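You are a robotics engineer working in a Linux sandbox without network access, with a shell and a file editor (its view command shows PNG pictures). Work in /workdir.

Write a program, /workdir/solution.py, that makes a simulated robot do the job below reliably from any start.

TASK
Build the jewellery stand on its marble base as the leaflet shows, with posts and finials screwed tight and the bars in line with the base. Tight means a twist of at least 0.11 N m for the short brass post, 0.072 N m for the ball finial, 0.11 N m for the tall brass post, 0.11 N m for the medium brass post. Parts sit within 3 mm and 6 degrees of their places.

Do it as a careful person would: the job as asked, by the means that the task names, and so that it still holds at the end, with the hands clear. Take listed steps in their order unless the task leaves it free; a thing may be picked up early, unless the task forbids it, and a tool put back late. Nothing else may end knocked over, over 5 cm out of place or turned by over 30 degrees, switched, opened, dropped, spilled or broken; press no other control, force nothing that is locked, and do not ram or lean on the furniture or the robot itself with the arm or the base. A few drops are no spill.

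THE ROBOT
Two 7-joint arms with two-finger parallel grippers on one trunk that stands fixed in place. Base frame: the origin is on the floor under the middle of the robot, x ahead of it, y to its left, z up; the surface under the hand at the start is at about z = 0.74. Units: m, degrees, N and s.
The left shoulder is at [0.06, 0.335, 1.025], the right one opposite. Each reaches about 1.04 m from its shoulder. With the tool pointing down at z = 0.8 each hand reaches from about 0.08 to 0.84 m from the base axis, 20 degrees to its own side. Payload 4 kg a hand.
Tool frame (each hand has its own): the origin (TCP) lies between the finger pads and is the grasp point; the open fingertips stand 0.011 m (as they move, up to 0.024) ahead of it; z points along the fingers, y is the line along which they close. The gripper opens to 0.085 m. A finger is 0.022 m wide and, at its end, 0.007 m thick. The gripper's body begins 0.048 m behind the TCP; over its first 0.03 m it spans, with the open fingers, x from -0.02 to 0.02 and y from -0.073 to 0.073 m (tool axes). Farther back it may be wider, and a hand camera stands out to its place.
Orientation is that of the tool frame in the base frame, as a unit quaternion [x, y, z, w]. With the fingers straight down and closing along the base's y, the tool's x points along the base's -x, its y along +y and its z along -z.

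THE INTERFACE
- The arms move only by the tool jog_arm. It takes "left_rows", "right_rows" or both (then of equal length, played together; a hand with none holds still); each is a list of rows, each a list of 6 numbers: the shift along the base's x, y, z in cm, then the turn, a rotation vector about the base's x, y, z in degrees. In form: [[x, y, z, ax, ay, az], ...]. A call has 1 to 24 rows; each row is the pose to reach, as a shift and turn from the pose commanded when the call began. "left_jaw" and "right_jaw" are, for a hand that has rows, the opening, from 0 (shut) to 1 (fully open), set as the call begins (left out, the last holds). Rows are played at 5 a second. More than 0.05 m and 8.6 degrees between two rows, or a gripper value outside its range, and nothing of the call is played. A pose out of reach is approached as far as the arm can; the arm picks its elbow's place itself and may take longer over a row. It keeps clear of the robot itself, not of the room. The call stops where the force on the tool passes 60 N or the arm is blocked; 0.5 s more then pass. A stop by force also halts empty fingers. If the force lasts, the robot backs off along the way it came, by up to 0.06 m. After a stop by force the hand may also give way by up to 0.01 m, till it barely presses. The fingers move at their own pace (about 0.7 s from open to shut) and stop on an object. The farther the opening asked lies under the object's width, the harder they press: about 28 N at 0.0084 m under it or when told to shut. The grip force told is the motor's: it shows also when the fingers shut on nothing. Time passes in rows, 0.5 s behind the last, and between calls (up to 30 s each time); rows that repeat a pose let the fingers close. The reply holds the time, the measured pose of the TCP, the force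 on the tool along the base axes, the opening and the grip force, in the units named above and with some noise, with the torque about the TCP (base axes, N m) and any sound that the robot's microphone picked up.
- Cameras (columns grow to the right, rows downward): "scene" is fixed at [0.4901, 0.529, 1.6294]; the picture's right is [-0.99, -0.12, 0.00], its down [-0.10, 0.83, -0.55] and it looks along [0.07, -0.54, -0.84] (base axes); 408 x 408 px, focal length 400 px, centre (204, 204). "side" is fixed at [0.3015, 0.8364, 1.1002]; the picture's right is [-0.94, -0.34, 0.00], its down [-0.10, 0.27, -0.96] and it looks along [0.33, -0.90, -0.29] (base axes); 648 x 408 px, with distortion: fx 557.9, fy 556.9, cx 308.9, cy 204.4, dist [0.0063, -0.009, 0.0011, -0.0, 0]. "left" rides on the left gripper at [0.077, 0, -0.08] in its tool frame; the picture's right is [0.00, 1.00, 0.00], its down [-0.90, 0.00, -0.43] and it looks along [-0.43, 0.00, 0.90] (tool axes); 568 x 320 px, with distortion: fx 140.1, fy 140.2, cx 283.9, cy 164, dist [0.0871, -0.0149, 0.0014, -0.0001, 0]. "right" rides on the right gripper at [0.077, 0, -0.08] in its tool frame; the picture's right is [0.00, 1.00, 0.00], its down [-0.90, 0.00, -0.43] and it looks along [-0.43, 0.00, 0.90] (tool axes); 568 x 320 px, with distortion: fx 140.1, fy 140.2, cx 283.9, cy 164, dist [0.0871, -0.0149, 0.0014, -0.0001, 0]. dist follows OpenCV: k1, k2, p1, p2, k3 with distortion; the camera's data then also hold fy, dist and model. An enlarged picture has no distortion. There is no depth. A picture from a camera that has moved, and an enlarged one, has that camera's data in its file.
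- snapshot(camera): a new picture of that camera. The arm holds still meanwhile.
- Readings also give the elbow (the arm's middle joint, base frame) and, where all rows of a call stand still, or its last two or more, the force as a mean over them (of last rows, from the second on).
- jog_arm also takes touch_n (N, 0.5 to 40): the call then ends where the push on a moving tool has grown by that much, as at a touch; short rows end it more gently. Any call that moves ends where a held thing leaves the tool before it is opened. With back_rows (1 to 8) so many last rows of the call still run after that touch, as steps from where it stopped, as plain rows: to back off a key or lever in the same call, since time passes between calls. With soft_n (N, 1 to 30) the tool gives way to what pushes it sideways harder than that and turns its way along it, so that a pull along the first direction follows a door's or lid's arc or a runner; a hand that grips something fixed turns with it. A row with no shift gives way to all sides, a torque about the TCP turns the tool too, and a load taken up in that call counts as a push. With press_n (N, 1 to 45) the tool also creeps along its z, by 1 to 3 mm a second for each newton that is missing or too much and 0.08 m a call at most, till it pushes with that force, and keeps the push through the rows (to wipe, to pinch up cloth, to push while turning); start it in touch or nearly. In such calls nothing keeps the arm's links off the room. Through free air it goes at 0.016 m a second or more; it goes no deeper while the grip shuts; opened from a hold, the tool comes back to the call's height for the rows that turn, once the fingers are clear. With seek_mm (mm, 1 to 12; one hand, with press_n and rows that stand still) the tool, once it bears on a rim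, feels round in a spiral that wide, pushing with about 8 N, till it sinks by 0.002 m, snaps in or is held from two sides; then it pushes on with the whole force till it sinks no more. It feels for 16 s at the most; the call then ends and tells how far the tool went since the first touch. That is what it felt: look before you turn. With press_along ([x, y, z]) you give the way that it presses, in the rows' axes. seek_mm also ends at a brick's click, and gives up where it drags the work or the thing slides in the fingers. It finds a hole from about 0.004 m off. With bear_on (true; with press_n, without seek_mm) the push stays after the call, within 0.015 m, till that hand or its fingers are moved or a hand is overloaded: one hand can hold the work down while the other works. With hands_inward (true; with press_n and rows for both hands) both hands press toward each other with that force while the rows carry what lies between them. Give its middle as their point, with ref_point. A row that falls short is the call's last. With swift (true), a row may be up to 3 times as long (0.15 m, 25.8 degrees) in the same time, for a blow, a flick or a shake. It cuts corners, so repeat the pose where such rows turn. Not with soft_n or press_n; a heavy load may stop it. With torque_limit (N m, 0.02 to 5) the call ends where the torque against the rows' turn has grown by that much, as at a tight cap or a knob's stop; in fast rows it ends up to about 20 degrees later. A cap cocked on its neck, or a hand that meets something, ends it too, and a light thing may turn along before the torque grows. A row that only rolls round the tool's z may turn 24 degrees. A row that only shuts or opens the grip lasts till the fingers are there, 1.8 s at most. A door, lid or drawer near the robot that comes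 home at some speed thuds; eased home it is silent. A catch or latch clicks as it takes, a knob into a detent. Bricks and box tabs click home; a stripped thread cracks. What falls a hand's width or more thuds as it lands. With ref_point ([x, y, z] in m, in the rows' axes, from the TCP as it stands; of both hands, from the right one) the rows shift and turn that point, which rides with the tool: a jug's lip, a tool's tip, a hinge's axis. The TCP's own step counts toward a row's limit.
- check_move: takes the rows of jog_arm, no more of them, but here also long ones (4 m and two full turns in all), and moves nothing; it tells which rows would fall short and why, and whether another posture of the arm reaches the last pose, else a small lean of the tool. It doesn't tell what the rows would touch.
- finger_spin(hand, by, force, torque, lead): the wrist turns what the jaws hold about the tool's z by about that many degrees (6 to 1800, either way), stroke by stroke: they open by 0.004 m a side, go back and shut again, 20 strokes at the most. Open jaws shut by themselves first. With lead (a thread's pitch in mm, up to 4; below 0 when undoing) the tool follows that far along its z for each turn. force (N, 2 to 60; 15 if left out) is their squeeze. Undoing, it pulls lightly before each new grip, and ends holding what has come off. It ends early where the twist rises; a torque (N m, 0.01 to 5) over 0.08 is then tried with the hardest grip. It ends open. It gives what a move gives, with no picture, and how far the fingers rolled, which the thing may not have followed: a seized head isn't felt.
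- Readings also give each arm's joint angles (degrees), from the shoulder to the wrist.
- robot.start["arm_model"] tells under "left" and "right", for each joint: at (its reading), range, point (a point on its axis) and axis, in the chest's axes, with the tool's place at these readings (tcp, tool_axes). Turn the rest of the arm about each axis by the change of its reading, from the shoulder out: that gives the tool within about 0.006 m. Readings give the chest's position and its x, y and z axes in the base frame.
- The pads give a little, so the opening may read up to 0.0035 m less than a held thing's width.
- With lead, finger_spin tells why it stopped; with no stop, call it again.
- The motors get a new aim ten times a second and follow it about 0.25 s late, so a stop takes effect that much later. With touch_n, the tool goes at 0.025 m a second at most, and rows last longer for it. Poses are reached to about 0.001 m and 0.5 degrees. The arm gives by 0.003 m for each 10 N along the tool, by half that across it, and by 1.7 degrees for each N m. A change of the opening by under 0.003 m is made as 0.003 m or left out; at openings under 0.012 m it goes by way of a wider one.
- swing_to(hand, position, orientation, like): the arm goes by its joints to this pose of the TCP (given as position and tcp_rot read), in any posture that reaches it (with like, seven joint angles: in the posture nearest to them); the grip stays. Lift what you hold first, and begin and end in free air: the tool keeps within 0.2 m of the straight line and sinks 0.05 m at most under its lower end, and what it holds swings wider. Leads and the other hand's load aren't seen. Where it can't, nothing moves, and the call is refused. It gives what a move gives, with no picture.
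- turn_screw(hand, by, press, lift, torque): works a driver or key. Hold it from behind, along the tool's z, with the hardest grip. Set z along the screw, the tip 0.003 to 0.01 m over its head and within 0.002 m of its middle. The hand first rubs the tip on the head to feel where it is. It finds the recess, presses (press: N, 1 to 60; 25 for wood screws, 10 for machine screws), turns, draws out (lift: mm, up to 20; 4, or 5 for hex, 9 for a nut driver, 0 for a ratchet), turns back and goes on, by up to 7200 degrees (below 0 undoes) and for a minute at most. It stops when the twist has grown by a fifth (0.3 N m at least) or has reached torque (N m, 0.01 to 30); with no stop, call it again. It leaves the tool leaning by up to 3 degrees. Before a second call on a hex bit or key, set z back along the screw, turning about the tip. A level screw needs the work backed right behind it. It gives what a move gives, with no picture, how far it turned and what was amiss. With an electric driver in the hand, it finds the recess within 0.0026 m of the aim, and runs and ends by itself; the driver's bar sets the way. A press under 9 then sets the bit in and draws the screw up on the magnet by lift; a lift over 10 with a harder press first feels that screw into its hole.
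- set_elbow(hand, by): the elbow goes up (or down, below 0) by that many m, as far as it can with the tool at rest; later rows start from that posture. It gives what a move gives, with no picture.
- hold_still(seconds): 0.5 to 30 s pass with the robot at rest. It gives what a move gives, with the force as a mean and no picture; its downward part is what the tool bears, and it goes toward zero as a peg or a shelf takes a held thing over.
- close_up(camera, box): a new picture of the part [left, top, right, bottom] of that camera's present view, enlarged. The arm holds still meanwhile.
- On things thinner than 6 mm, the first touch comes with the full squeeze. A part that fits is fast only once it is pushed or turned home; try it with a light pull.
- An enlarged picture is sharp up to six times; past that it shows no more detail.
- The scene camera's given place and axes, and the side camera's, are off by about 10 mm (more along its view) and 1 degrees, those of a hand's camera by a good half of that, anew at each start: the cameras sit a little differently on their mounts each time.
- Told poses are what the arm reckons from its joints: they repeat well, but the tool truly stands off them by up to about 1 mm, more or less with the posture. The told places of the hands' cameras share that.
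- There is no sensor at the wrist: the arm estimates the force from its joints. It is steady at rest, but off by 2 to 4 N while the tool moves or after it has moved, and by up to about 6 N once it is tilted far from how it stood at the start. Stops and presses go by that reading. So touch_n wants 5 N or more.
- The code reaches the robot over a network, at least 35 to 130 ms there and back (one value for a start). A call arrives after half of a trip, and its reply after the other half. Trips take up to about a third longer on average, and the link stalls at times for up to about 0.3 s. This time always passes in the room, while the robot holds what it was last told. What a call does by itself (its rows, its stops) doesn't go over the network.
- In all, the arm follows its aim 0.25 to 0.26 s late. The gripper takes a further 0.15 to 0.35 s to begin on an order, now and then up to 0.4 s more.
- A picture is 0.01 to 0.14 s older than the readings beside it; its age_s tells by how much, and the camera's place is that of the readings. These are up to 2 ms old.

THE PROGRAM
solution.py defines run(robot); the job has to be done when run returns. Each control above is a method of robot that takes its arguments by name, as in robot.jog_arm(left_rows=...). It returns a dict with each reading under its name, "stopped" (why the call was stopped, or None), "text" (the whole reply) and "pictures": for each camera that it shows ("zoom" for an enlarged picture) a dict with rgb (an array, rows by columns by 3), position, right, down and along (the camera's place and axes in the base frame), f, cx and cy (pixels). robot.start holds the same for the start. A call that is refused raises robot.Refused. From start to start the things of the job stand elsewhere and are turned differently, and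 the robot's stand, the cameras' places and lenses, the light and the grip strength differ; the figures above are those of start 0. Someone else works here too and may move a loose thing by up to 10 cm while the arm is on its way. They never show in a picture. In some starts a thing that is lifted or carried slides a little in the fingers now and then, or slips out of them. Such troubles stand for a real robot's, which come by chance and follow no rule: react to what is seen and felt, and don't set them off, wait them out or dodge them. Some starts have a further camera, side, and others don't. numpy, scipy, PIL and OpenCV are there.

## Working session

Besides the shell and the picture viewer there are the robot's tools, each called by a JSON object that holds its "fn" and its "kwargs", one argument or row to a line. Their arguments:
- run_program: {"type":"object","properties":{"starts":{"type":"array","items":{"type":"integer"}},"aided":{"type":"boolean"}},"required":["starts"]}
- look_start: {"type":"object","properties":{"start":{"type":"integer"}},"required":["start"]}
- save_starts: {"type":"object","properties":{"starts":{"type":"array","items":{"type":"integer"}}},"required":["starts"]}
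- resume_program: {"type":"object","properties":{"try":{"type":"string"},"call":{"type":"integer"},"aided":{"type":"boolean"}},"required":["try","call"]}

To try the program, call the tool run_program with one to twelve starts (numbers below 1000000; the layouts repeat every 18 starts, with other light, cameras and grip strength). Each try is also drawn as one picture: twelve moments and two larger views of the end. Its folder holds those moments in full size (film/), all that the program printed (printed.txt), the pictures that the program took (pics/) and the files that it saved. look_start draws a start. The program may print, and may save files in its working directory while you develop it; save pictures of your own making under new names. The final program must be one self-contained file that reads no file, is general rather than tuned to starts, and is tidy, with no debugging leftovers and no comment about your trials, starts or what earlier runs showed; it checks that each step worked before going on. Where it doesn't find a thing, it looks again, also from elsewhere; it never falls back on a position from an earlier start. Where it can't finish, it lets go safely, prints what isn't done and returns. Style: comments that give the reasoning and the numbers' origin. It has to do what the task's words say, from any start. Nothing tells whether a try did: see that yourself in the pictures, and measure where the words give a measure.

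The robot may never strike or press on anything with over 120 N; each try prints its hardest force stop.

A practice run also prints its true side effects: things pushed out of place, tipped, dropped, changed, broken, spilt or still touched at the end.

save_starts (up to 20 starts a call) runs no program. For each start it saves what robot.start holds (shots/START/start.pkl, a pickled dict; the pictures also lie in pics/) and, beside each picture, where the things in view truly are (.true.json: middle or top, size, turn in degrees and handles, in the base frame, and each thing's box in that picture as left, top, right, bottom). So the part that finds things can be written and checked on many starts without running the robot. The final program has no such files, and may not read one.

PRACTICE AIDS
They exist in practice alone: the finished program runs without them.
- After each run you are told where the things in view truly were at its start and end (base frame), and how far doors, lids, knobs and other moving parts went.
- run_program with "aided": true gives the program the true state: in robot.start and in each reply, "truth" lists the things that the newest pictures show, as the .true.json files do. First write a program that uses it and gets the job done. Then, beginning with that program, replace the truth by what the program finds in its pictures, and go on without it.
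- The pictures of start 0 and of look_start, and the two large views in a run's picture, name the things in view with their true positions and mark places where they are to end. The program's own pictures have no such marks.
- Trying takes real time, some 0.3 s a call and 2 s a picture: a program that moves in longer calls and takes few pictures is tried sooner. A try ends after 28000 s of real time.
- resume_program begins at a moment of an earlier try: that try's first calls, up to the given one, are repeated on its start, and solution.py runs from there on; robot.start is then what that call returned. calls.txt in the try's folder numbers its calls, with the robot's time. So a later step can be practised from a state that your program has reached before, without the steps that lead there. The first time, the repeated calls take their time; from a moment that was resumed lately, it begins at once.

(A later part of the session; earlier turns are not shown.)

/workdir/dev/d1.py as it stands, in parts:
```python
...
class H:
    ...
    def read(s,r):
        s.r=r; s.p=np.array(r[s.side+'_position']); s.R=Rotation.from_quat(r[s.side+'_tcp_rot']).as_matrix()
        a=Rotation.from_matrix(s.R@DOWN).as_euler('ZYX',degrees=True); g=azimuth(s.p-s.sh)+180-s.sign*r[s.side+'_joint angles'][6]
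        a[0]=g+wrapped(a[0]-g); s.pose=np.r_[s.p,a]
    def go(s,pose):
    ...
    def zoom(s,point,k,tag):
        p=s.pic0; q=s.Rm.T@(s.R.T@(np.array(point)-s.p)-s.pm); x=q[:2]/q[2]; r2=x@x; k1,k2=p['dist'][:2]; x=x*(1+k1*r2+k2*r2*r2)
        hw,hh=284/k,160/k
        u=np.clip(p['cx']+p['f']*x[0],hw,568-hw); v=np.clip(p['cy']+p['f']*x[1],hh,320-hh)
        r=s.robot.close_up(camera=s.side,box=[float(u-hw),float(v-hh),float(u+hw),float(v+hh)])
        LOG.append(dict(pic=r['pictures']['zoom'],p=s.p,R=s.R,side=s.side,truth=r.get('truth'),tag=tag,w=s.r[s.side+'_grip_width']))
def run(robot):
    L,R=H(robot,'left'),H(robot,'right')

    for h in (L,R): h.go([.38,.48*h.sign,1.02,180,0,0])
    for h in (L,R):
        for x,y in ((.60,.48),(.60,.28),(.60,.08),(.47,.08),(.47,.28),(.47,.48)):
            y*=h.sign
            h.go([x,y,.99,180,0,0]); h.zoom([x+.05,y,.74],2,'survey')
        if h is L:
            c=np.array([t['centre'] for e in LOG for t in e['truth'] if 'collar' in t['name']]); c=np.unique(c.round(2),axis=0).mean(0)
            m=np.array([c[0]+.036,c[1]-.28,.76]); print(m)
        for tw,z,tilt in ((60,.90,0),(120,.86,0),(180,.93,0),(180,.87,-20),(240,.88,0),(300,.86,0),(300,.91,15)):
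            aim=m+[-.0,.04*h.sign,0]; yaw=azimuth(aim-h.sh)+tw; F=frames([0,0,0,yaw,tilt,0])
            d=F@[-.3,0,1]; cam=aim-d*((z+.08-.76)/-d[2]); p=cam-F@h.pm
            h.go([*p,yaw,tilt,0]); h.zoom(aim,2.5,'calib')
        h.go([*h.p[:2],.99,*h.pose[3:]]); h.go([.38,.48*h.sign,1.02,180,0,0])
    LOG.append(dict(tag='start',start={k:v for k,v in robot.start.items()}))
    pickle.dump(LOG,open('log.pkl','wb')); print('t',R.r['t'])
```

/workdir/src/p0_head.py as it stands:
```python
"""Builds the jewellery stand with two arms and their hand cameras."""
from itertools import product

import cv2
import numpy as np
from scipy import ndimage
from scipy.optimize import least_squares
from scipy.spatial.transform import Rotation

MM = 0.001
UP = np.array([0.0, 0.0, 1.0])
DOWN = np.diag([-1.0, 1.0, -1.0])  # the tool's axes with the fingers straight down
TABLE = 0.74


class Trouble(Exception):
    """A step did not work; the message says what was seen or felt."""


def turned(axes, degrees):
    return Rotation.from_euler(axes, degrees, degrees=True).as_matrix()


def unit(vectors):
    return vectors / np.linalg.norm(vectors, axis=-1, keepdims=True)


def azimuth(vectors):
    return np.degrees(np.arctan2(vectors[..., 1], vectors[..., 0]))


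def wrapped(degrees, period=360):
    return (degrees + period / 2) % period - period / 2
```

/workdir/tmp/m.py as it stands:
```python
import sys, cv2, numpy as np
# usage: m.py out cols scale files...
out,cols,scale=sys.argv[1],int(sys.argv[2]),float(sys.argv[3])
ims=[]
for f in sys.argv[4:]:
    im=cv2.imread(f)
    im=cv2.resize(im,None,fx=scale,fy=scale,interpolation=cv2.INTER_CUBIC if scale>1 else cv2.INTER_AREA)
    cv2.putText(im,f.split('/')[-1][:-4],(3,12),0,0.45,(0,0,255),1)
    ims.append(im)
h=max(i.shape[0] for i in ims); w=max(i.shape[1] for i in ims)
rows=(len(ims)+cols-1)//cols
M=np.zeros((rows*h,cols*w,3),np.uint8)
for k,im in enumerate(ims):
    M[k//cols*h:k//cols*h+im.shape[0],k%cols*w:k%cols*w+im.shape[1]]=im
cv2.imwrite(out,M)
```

View /workdir/tmp/a.png

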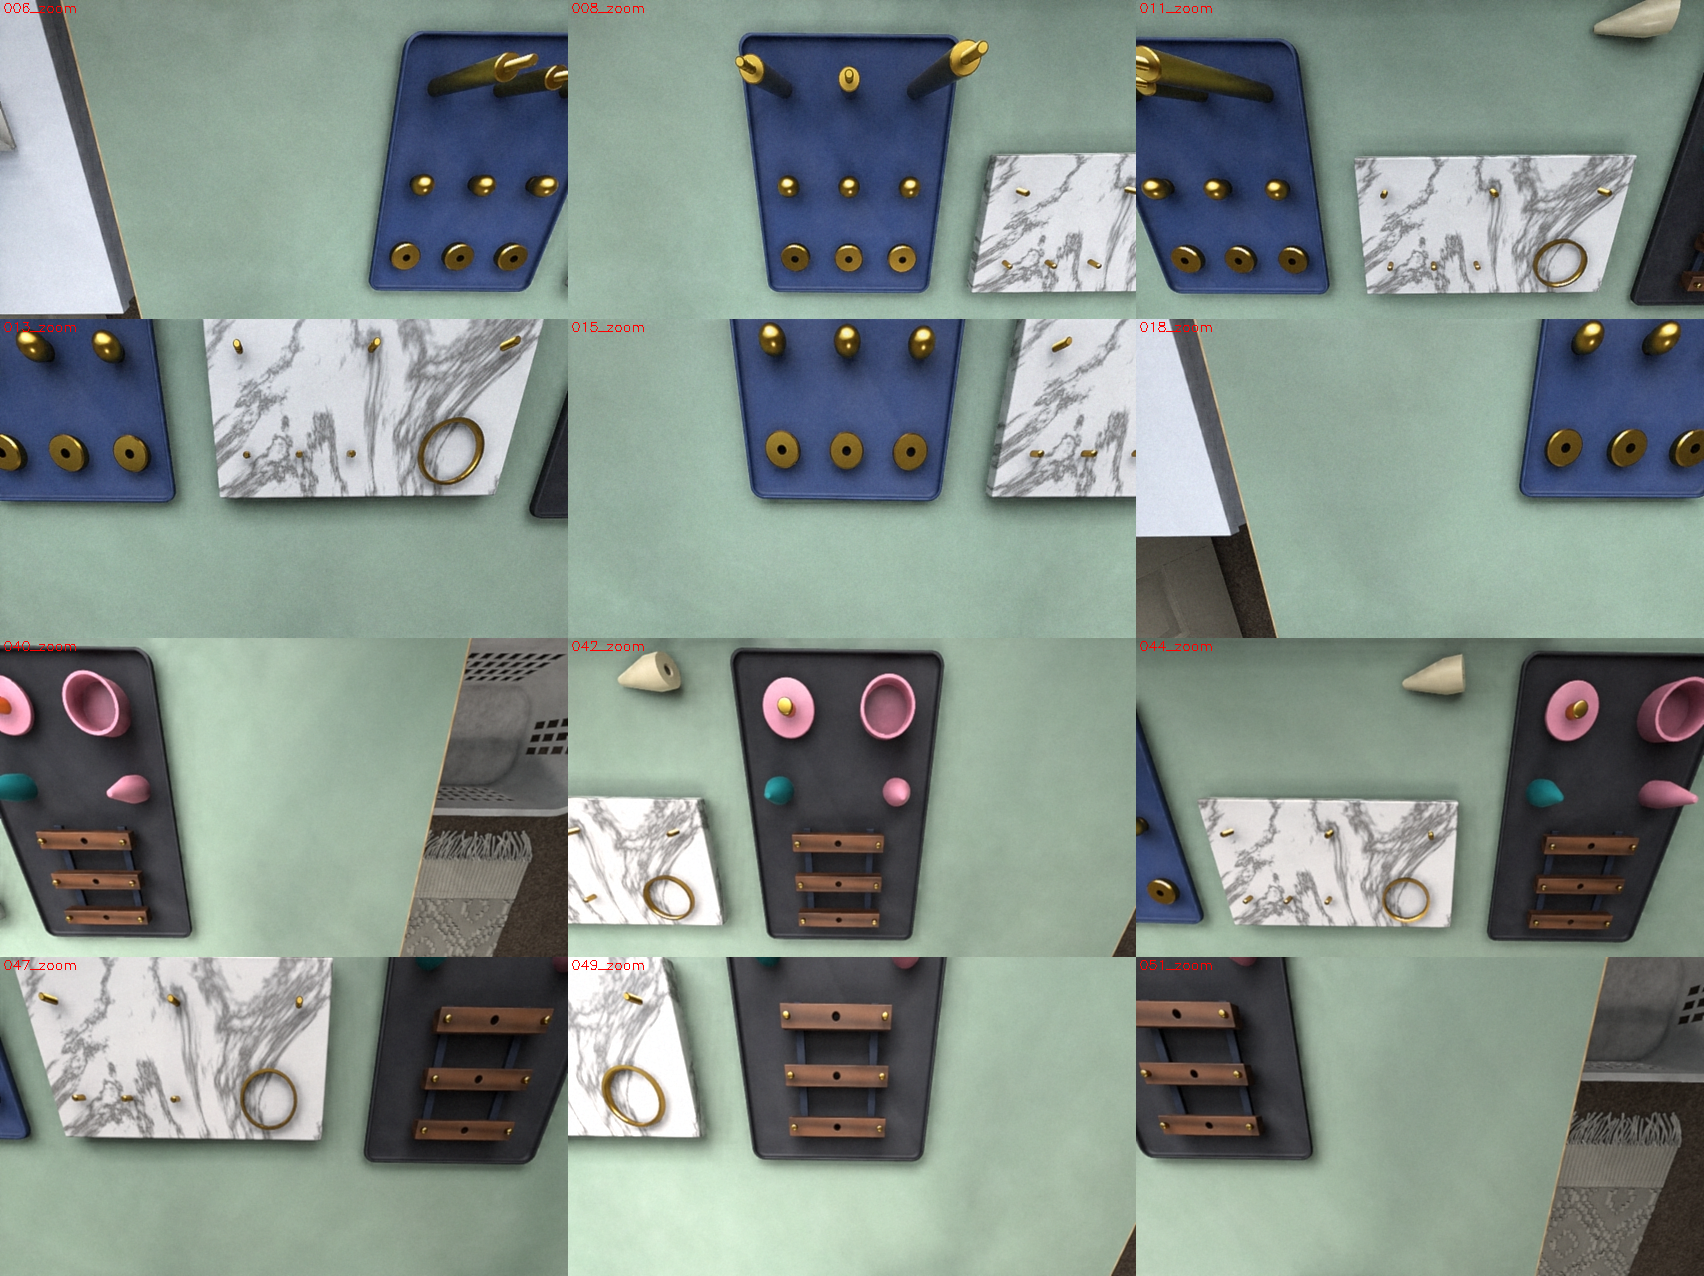

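View /workdir/tmp/b.png

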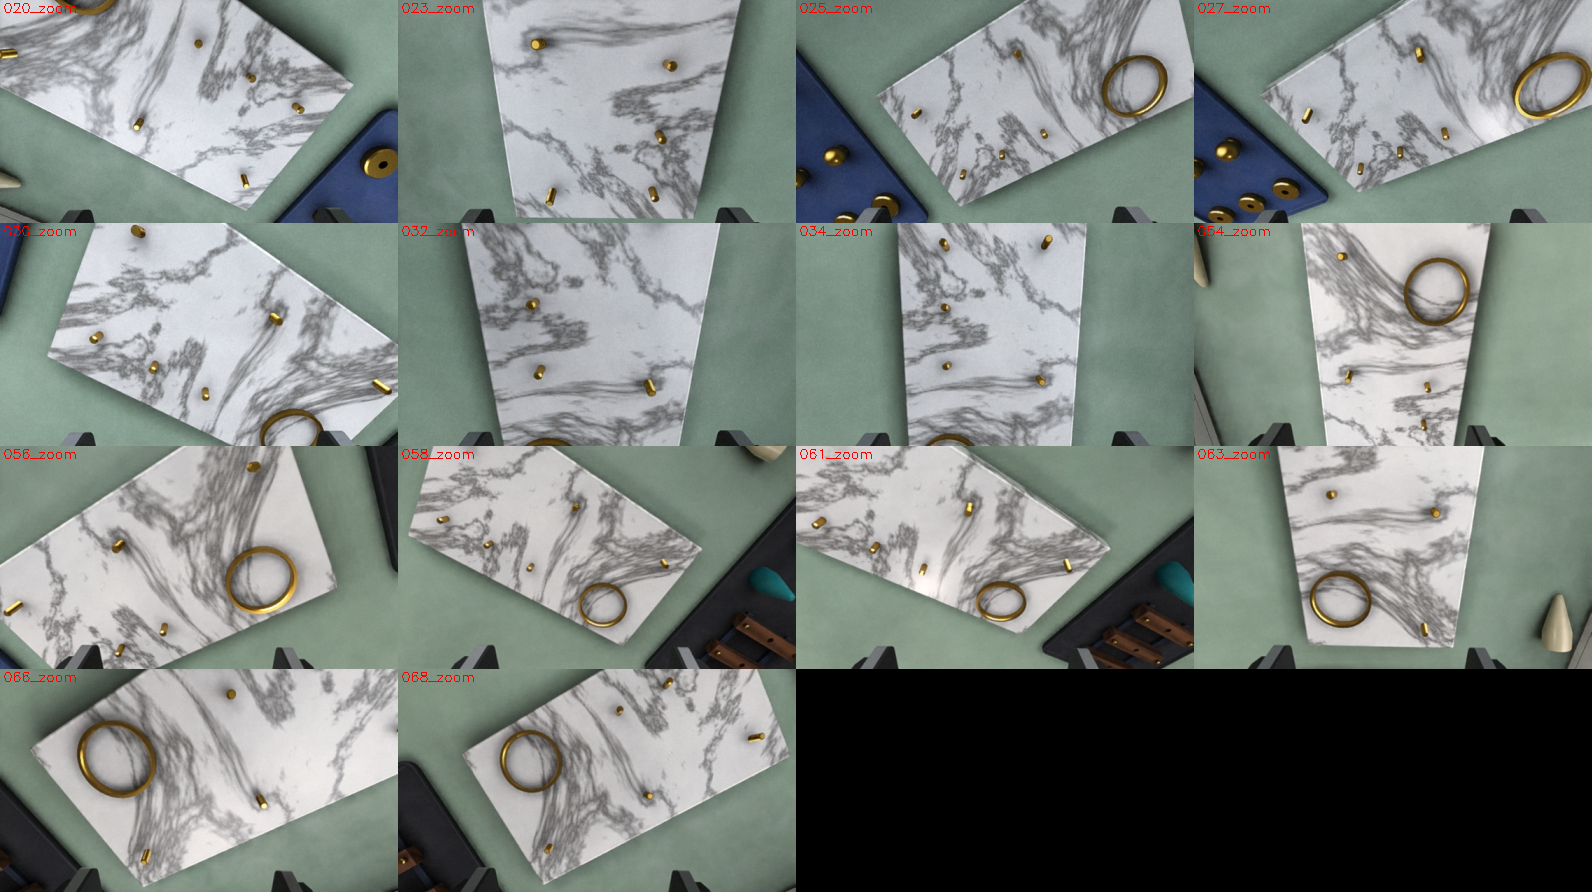

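```bash
cd /workdir && python3 - <<'EOF'
s=open('dev/d1.py').read()
old=s[s.index("        for x,y in ((.60,.48)"):s.index("        if h is L:")]
new='''        for x,y,tilt,ax in ((.63,.45,0,.68),(.63,.27,0,.68),(.63,.09,0,.68),(.50,.09,20,.62),(.50,.27,20,.62),(.50,.45,20,.62)):
            y*=h.sign
            h.go([x,y,1.0,180,tilt,0]); h.zoom([ax,y,.74],1.8,'survey')
'''
s=s.replace(old,new)
s=s.replace("((60,.90,0),(120,.86,0),(180,.93,0),(180,.87,-20),(240,.88,0),(300,.86,0),(300,.91,15))","((45,.88,-15),(90,.86,0),(135,.92,0),(180,.88,20),(225,.92,0),(270,.86,0),(315,.90,0))").replace("h.zoom(aim,2.5,'calib')","h.zoom(aim,3,'calib')")
open('dev/d1.py','w').write(s)
EOF
cat src/p0_head.py dev/d1.py > solution.py
```

```text
(no output)
```

{"fn": "run_program", "kwargs": {
  "starts": [19,38,23,7,27,10,47,33],
  "aided": true
}}

```text
start 19: the program ran to its end; ended at 81 s after 59 calls; force stops 0; side effects: none; picture: runs/019_start19/film.png
truly, at the start (base frame, m): brass collar middle [0.524, 0.343, 0.75], turned -94.0 degrees; walnut bar middle [0.508, -0.27, 0.761], turned -90.0 degrees; brass collar middle [0.521, 0.283, 0.75], turned -94.0 degrees; walnut bar middle [0.552, -0.323, 0.761], turned 81.0 degrees; brass collar middle [0.517, 0.223, 0.75], turned -94.0 degrees; walnut bar middle [0.602, -0.27, 0.761], turned -90.0 degrees; ring cone middle [0.657, -0.32, 0.773], turned 135.0 degrees; ring cone middle [0.654, -0.21, 0.773], turned -90.0 degrees; ring cone middle [0.654, -0.27, 0.773], turned -90.0 degrees; trinket pot middle [0.725, -0.315, 0.758], turned -90.0 degrees; trinket pot lid middle [0.739, -0.206, 0.758], turned -101.0 degrees; short brass post middle [0.685, 0.272, 0.785], turned -94.0 degrees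; ball finial middle [0.604, 0.338, 0.757], turned -94.0 degrees; tall brass post middle [0.682, 0.212, 0.82], turned -94.0 degrees; ball finial middle [0.601, 0.278, 0.757], turned -94.0 degrees; medium brass post middle [0.689, 0.332, 0.803], turned -94.0 degrees
truly, at the end (base frame, m): brass collar middle [0.524, 0.343, 0.75], turned -94.0 degrees; walnut bar middle [0.508, -0.27, 0.761], turned -90.0 degrees; brass collar middle [0.521, 0.283, 0.75], turned -94.0 degrees; walnut bar middle [0.552, -0.323, 0.761], turned 81.0 degrees; brass collar middle [0.517, 0.223, 0.75], turned -94.0 degrees; walnut bar middle [0.602, -0.27, 0.761], turned -90.0 degrees; ring cone middle [0.657, -0.32, 0.773], turned 135.0 degrees; ring cone middle [0.654, -0.21, 0.773], turned -90.0 degrees; ring cone middle [0.654, -0.27, 0.773], turned -90.0 degrees; trinket pot middle [0.725, -0.315, 0.758], turned -90.0 degrees; trinket pot lid middle [0.739, -0.206, 0.758], turned -101.0 degrees; short brass post middle [0.685, 0.272, 0.785], turned -94.0 degrees; ball finial middle [0.604, 0.338, 0.757], turned -94.0 degrees; tall brass post middle [0.682, 0.212, 0.82], turned -94.0 degrees; ball finial middle [0.601, 0.278, 0.757], turned -94.0 degrees; medium brass post middle [0.689, 0.332, 0.803], turned -94.0 degrees
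[0.556 0.    0.76 ]
t 80.8

start 38: the program ran to its end; ended at 85 s after 59 calls; force stops 0; side effects: none; picture: runs/019_start38/film.png
truly, at the start (base frame, m): brass collar middle [0.538, 0.346, 0.75], turned -91.0 degrees; walnut bar middle [0.508, -0.27, 0.761], turned -90.0 degrees; brass collar middle [0.537, 0.286, 0.75], turned -91.0 degrees; walnut bar middle [0.555, -0.27, 0.761], turned -90.0 degrees; brass collar middle [0.536, 0.226, 0.75], turned -91.0 degrees; walnut bar middle [0.602, -0.27, 0.761], turned -90.0 degrees; ring cone middle [0.654, -0.33, 0.773], turned -90.0 degrees; ring cone middle [0.654, -0.21, 0.773], turned -90.0 degrees; ring cone middle [0.749, -0.095, 0.749], turned -34.0 degrees; trinket pot middle [0.725, -0.315, 0.758], turned -90.0 degrees; trinket pot lid middle [0.725, -0.225, 0.758], turned -90.0 degrees; short brass post middle [0.702, 0.283, 0.785], turned -91.0 degrees; ball finial middle [0.618, 0.345, 0.757], turned -91.0 degrees; tall brass post middle [0.701, 0.223, 0.82], turned -91.0 degrees; ball finial middle [0.617, 0.285, 0.757], turned -91.0 degrees; medium brass post middle [0.703, 0.343, 0.803], turned -91.0 degrees
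truly, at the end (base frame, m): brass collar middle [0.538, 0.346, 0.75], turned -91.0 degrees; walnut bar middle [0.508, -0.27, 0.761], turned -90.0 degrees; brass collar middle [0.537, 0.286, 0.75], turned -91.0 degrees; walnut bar middle [0.555, -0.27, 0.761], turned -90.0 degrees; brass collar middle [0.536, 0.226, 0.75], turned -91.0 degrees; walnut bar middle [0.602, -0.27, 0.761], turned -90.0 degrees; ring cone middle [0.654, -0.33, 0.773], turned -90.0 degrees; ring cone middle [0.654, -0.21, 0.773], turned -90.0 degrees; ring cone middle [0.749, -0.095, 0.749], turned -34.0 degrees; trinket pot middle [0.725, -0.315, 0.758], turned -90.0 degrees; trinket pot lid middle [0.725, -0.225, 0.758], turned -90.0 degrees; short brass post middle [0.702, 0.283, 0.785], turned -91.0 degrees; ball finial middle [0.618, 0.345, 0.757], turned -91.0 degrees; tall brass post middle [0.701, 0.223, 0.82], turned -91.0 degrees; ball finial middle [0.617, 0.285, 0.757], turned -91.0 degrees; medium brass post middle [0.703, 0.343, 0.803], turned -91.0 degrees
[0.576 0.01  0.76 ]
t 85.1

start 23: the program ran to its end; ended at 83 s after 59 calls; force stops 0; side effects: none; picture: runs/019_start23/film.png
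truly, at the start (base frame, m): brass collar middle [0.541, 0.357, 0.75], turned -93.0 degrees; walnut bar middle [0.508, -0.27, 0.761], turned -90.0 degrees; brass collar middle [0.538, 0.297, 0.75], turned -93.0 degrees; walnut bar middle [0.55, -0.315, 0.761], turned 79.0 degrees; brass collar middle [0.534, 0.237, 0.75], turned -93.0 degrees; walnut bar middle [0.602, -0.27, 0.761], turned -90.0 degrees; ring cone middle [0.654, -0.33, 0.773], turned -90.0 degrees; ring cone middle [0.654, -0.21, 0.773], turned -90.0 degrees; ring cone middle [0.654, -0.27, 0.773], turned -90.0 degrees; trinket pot middle [0.725, -0.315, 0.758], turned -90.0 degrees; trinket pot lid middle [0.713, -0.213, 0.758], turned 6.0 degrees; short brass post middle [0.702, 0.288, 0.785], turned -93.0 degrees; ball finial middle [0.621, 0.353, 0.757], turned -93.0 degrees; tall brass post middle [0.699, 0.228, 0.82], turned -93.0 degrees; ball finial middle [0.617, 0.293, 0.757], turned -93.0 degrees; medium brass post middle [0.706, 0.348, 0.803], turned -93.0 degrees
truly, at the end (base frame, m): brass collar middle [0.541, 0.357, 0.75], turned -93.0 degrees; walnut bar middle [0.508, -0.27, 0.761], turned -90.0 degrees; brass collar middle [0.538, 0.297, 0.75], turned -93.0 degrees; walnut bar middle [0.55, -0.315, 0.761], turned 79.0 degrees; brass collar middle [0.534, 0.237, 0.75], turned -93.0 degrees; walnut bar middle [0.602, -0.27, 0.761], turned -90.0 degrees; ring cone middle [0.654, -0.33, 0.773], turned -90.0 degrees; ring cone middle [0.654, -0.21, 0.773], turned -90.0 degrees; ring cone middle [0.654, -0.27, 0.773], turned -90.0 degrees; trinket pot middle [0.725, -0.315, 0.758], turned -90.0 degrees; trinket pot lid middle [0.713, -0.213, 0.758], turned 6.0 degrees;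 short brass post middle [0.702, 0.288, 0.785], turned -93.0 degrees; ball finial middle [0.621, 0.353, 0.757], turned -93.0 degrees; tall brass post middle [0.699, 0.228, 0.82], turned -93.0 degrees; ball finial middle [0.617, 0.293, 0.757], turned -93.0 degrees; medium brass post middle [0.706, 0.348, 0.803], turned -93.0 degrees
[0.5727 0.02   0.76  ]
t 83.1

start 7: the program ran to its end; ended at 85 s after 59 calls; force stops 0; side effects: none; picture: runs/019_start7/film.png
truly, at the start (base frame, m): brass collar middle [0.532, 0.347, 0.75], turned -93.0 degrees; walnut bar middle [0.508, -0.27, 0.761], turned -90.0 degrees; brass collar middle [0.529, 0.287, 0.75], turned -93.0 degrees; walnut bar middle [0.555, -0.27, 0.761], turned -90.0 degrees; brass collar middle [0.526, 0.227, 0.75], turned -93.0 degrees; walnut bar middle [0.602, -0.27, 0.761], turned -90.0 degrees; ring cone middle [0.652, -0.312, 0.773], turned -2.0 degrees; ring cone middle [0.749, -0.091, 0.75], turned -109.0 degrees; ring cone middle [0.654, -0.27, 0.773], turned -90.0 degrees; trinket pot middle [0.732, -0.297, 0.758], turned 169.0 degrees; trinket pot lid middle [0.725, -0.225, 0.758], turned -90.0 degrees; short brass post middle [0.694, 0.278, 0.785], turned -93.0 degrees; ball finial middle [0.612, 0.342, 0.757], turned -93.0 degrees; tall brass post middle [0.691, 0.218, 0.82], turned -93.0 degrees; ball finial middle [0.609, 0.282, 0.757], turned -93.0 degrees; medium brass post middle [0.697, 0.338, 0.803], turned -93.0 degrees
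truly, at the end (base frame, m): brass collar middle [0.532, 0.347, 0.75], turned -93.0 degrees; walnut bar middle [0.508, -0.27, 0.761], turned -90.0 degrees; brass collar middle [0.529, 0.287, 0.75], turned -93.0 degrees; walnut bar middle [0.555, -0.27, 0.761], turned -90.0 degrees; brass collar middle [0.526, 0.227, 0.75], turned -93.0 degrees; walnut bar middle [0.602, -0.27, 0.761], turned -90.0 degrees; ring cone middle [0.652, -0.312, 0.773], turned -2.0 degrees; ring cone middle [0.749, -0.091, 0.75], turned -109.0 degrees; ring cone middle [0.654, -0.27, 0.773], turned -90.0 degrees; trinket pot middle [0.732, -0.297, 0.758], turned 169.0 degrees; trinket pot lid middle [0.725, -0.225, 0.758], turned -90.0 degrees; short brass post middle [0.694, 0.278, 0.785], turned -93.0 degrees; ball finial middle [0.612, 0.342, 0.757], turned -93.0 degrees; tall brass post middle [0.691, 0.218, 0.82], turned -93.0 degrees; ball finial middle [0.609, 0.282, 0.757], turned -93.0 degrees; medium brass post middle [0.697, 0.338, 0.803], turned -93.0 degrees
[0.566 0.01  0.76 ]
t 84.9

start 27: the program ran to its end; ended at 79 s after 58 calls; force stops 0; side effects: none; picture: runs/019_start27/film.png
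truly, at the start (base frame, m): brass collar middle [0.58, 0.4, 0.75], turned -96.0 degrees; walnut bar middle [0.558, -0.22, 0.761], turned -90.0 degrees; brass collar middle [0.573, 0.34, 0.75], turned -96.0 degrees; walnut bar middle [0.605, -0.22, 0.761], turned -90.0 degrees; brass collar middle [0.567, 0.281, 0.75], turned -96.0 degrees; walnut bar middle [0.652, -0.22, 0.761], turned -90.0 degrees; ring cone middle [0.705, -0.265, 0.773], turned -93.0 degrees; ring cone middle [0.704, -0.16, 0.773], turned -90.0 degrees; ring cone middle [0.704, -0.22, 0.773], turned -90.0 degrees; trinket pot middle [0.777, -0.253, 0.758], turned 138.0 degrees; trinket pot lid middle [0.775, -0.175, 0.758], turned -90.0 degrees; short brass post middle [0.737, 0.323, 0.785], turned -96.0 degrees; ball finial middle [0.659, 0.392, 0.757], turned -96.0 degrees; tall brass post middle [0.731, 0.263, 0.82], turned -96.0 degrees; ball finial middle [0.653, 0.332, 0.757], turned -96.0 degrees; medium brass post middle [0.744, 0.383, 0.803], turned -96.0 degrees
truly, at the end (base frame, m): brass collar middle [0.58, 0.4, 0.75], turned -96.0 degrees; walnut bar middle [0.558, -0.22, 0.761], turned -90.0 degrees; brass collar middle [0.573, 0.34, 0.75], turned -96.0 degrees; walnut bar middle [0.605, -0.22, 0.761], turned -90.0 degrees; brass collar middle [0.567, 0.281, 0.75], turned -96.0 degrees; walnut bar middle [0.652, -0.22, 0.761], turned -90.0 degrees; ring cone middle [0.705, -0.265, 0.773], turned -93.0 degrees; ring cone middle [0.704, -0.16, 0.773], turned -90.0 degrees; ring cone middle [0.704, -0.22, 0.773], turned -90.0 degrees; trinket pot middle [0.777, -0.253, 0.758], turned 138.0 degrees; trinket pot lid middle [0.775, -0.175, 0.758], turned -90.0 degrees;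 short brass post middle [0.737, 0.323, 0.785], turned -96.0 degrees; ball finial middle [0.659, 0.392, 0.757], turned -96.0 degrees; tall brass post middle [0.731, 0.263, 0.82], turned -96.0 degrees; ball finial middle [0.653, 0.332, 0.757], turned -96.0 degrees; medium brass post middle [0.744, 0.383, 0.803], turned -96.0 degrees
[0.6093 0.06   0.76  ]
t 79.3

start 10: the program ran to its end; ended at 87 s after 59 calls; force stops 0; side effects: none; picture: runs/019_start10/film.png
truly, at the start (base frame, m): brass collar middle [0.591, 0.254, 0.75], turned -99.0 degrees; walnut bar middle [0.558, -0.37, 0.761], turned -90.0 degrees; brass collar middle [0.581, 0.195, 0.75], turned -99.0 degrees; walnut bar middle [0.605, -0.37, 0.761], turned -90.0 degrees; brass collar middle [0.572, 0.136, 0.75], turned -99.0 degrees; walnut bar middle [0.652, -0.37, 0.761], turned -90.0 degrees; ring cone middle [0.704, -0.43, 0.773], turned -90.0 degrees; ring cone middle [0.704, -0.31, 0.773], turned -90.0 degrees; ring cone middle [0.704, -0.37, 0.773], turned -90.0 degrees; trinket pot middle [0.775, -0.391, 0.758], turned 176.0 degrees; trinket pot lid middle [0.766, -0.298, 0.758], turned 12.0 degrees; short brass post middle [0.744, 0.169, 0.785], turned -99.0 degrees; ball finial middle [0.67, 0.241, 0.757], turned -99.0 degrees; tall brass post middle [0.735, 0.109, 0.82], turned -99.0 degrees; ball finial middle [0.66, 0.182, 0.757], turned -99.0 degrees; medium brass post middle [0.754, 0.228, 0.803], turned -99.0 degrees
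truly, at the end (base frame, m): brass collar middle [0.591, 0.254, 0.75], turned -99.0 degrees; walnut bar middle [0.558, -0.37, 0.761], turned -90.0 degrees; brass collar middle [0.581, 0.195, 0.75], turned -99.0 degrees; walnut bar middle [0.605, -0.37, 0.761], turned -90.0 degrees; brass collar middle [0.572, 0.136, 0.75], turned -99.0 degrees; walnut bar middle [0.652, -0.37, 0.761], turned -90.0 degrees; ring cone middle [0.704, -0.43, 0.773], turned -90.0 degrees; ring cone middle [0.704, -0.31, 0.773], turned -90.0 degrees; ring cone middle [0.704, -0.37, 0.773], turned -90.0 degrees; trinket pot middle [0.775, -0.391, 0.758], turned 176.0 degrees; trinket pot lid middle [0.766, -0.298, 0.758], turned 12.0 degrees; short brass post middle [0.744, 0.169, 0.785], turned -99.0 degrees; ball finial middle [0.67, 0.241, 0.757], turned -99.0 degrees; tall brass post middle [0.735, 0.109, 0.82], turned -99.0 degrees; ball finial middle [0.66, 0.182, 0.757], turned -99.0 degrees; medium brass post middle [0.754, 0.228, 0.803], turned -99.0 degrees
[ 0.616  -0.0833  0.76  ]
t 87.2

start 47: the program ran to its end; ended at 80 s after 58 calls; force stops 0; side effects: none; picture: runs/019_start47/film.png
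truly, at the start (base frame, m): brass collar middle [0.544, 0.458, 0.75], turned -94.0 degrees; walnut bar middle [0.508, -0.17, 0.761], turned -90.0 degrees; brass collar middle [0.54, 0.399, 0.75], turned -94.0 degrees; walnut bar middle [0.555, -0.17, 0.761], turned -90.0 degrees; brass collar middle [0.536, 0.339, 0.75], turned -94.0 degrees; walnut bar middle [0.602, -0.17, 0.761], turned -90.0 degrees; ring cone middle [0.654, -0.23, 0.773], turned -90.0 degrees; ring cone middle [0.654, -0.11, 0.773], turned -90.0 degrees; ring cone middle [0.669, -0.18, 0.773], turned -146.0 degrees; trinket pot middle [0.733, -0.223, 0.758], turned -118.0 degrees; trinket pot lid middle [0.725, -0.125, 0.758], turned -90.0 degrees; short brass post middle [0.704, 0.387, 0.785], turned -94.0 degrees; ball finial middle [0.624, 0.453, 0.757], turned -94.0 degrees; tall brass post middle [0.7, 0.328, 0.82], turned -94.0 degrees; ball finial middle [0.62, 0.393, 0.757], turned -94.0 degrees; medium brass post middle [0.709, 0.447, 0.803], turned -94.0 degrees
truly, at the end (base frame, m): brass collar middle [0.544, 0.458, 0.75], turned -94.0 degrees; walnut bar middle [0.508, -0.17, 0.761], turned -90.0 degrees; brass collar middle [0.54, 0.399, 0.75], turned -94.0 degrees; walnut bar middle [0.555, -0.17, 0.761], turned -90.0 degrees; brass collar middle [0.536, 0.339, 0.75], turned -94.0 degrees; walnut bar middle [0.602, -0.17, 0.761], turned -90.0 degrees; ring cone middle [0.654, -0.23, 0.773], turned -90.0 degrees; ring cone middle [0.654, -0.11, 0.773], turned -90.0 degrees; ring cone middle [0.669, -0.18, 0.773], turned -146.0 degrees; trinket pot middle [0.733, -0.223, 0.758], turned -118.0 degrees; trinket pot lid middle [0.725, -0.125, 0.758], turned -90.0 degrees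; short brass post middle [0.704, 0.387, 0.785], turned -94.0 degrees; ball finial middle [0.624, 0.453, 0.757], turned -94.0 degrees; tall brass post middle [0.7, 0.328, 0.82], turned -94.0 degrees; ball finial middle [0.62, 0.393, 0.757], turned -94.0 degrees; medium brass post middle [0.709, 0.447, 0.803], turned -94.0 degrees
[0.576 0.12  0.76 ]
t 79.7

start 33: the program ran to its end; ended at 83 s after 59 calls; force stops 0; side effects: none; picture: runs/019_start33/film.png
truly, at the start (base frame, m): brass collar middle [0.587, 0.244, 0.75], turned -89.0 degrees; walnut bar middle [0.558, -0.37, 0.761], turned -90.0 degrees; brass collar middle [0.588, 0.184, 0.75], turned -89.0 degrees; walnut bar middle [0.605, -0.37, 0.761], turned -90.0 degrees; brass collar middle [0.59, 0.124, 0.75], turned -89.0 degrees; walnut bar middle [0.648, -0.427, 0.761], turned -82.0 degrees; ring cone middle [0.704, -0.43, 0.773], turned -90.0 degrees; ring cone middle [0.704, -0.31, 0.773], turned -90.0 degrees; ring cone middle [0.704, -0.37, 0.773], turned -90.0 degrees; trinket pot middle [0.775, -0.415, 0.758], turned -90.0 degrees; trinket pot lid middle [0.768, -0.353, 0.758], turned 177.0 degrees; short brass post middle [0.753, 0.188, 0.785], turned -89.0 degrees; ball finial middle [0.667, 0.246, 0.757], turned -89.0 degrees; tall brass post middle [0.755, 0.129, 0.82], turned -89.0 degrees; ball finial middle [0.668, 0.186, 0.757], turned -89.0 degrees; medium brass post middle [0.752, 0.248, 0.803], turned -89.0 degrees
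truly, at the end (base frame, m): brass collar middle [0.587, 0.244, 0.75], turned -89.0 degrees; walnut bar middle [0.558, -0.37, 0.761], turned -90.0 degrees; brass collar middle [0.588, 0.184, 0.75], turned -89.0 degrees; walnut bar middle [0.605, -0.37, 0.761], turned -90.0 degrees; brass collar middle [0.59, 0.124, 0.75], turned -89.0 degrees; walnut bar middle [0.648, -0.427, 0.761], turned -82.0 degrees; ring cone middle [0.704, -0.43, 0.773], turned -90.0 degrees; ring cone middle [0.704, -0.31, 0.773], turned -90.0 degrees; ring cone middle [0.704, -0.37, 0.773], turned -90.0 degrees; trinket pot middle [0.775, -0.415, 0.758], turned -90.0 degrees; trinket pot lid middle [0.768, -0.353, 0.758], turned 177.0 degrees; short brass post middle [0.753, 0.188, 0.785], turned -89.0 degrees; ball finial middle [0.667, 0.246, 0.757], turned -89.0 degrees; tall brass post middle [0.755, 0.129, 0.82], turned -89.0 degrees; ball finial middle [0.668, 0.186, 0.757], turned -89.0 degrees; medium brass post middle [0.752, 0.248, 0.803], turned -89.0 degrees
[ 0.626 -0.1    0.76 ]
short left [  0.6282  -0.0702   0.99   279.9781   0.       0.    ] [-0.0006  0.0002 -0.0292 -0.0736 -0.3231 -0.028 ]
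t 82.7
```

```bash
cd /workdir && F=""; for s in 19 38 23 7 27 10 47 33; do F="$F $(ls runs/019_start$s/pics/*zoom.png | sed -n '2p;4p;15p;17p')"; done; python3 tmp/m.py tmp/a.png 4 0.72 $F
```

```text
(no output)
```

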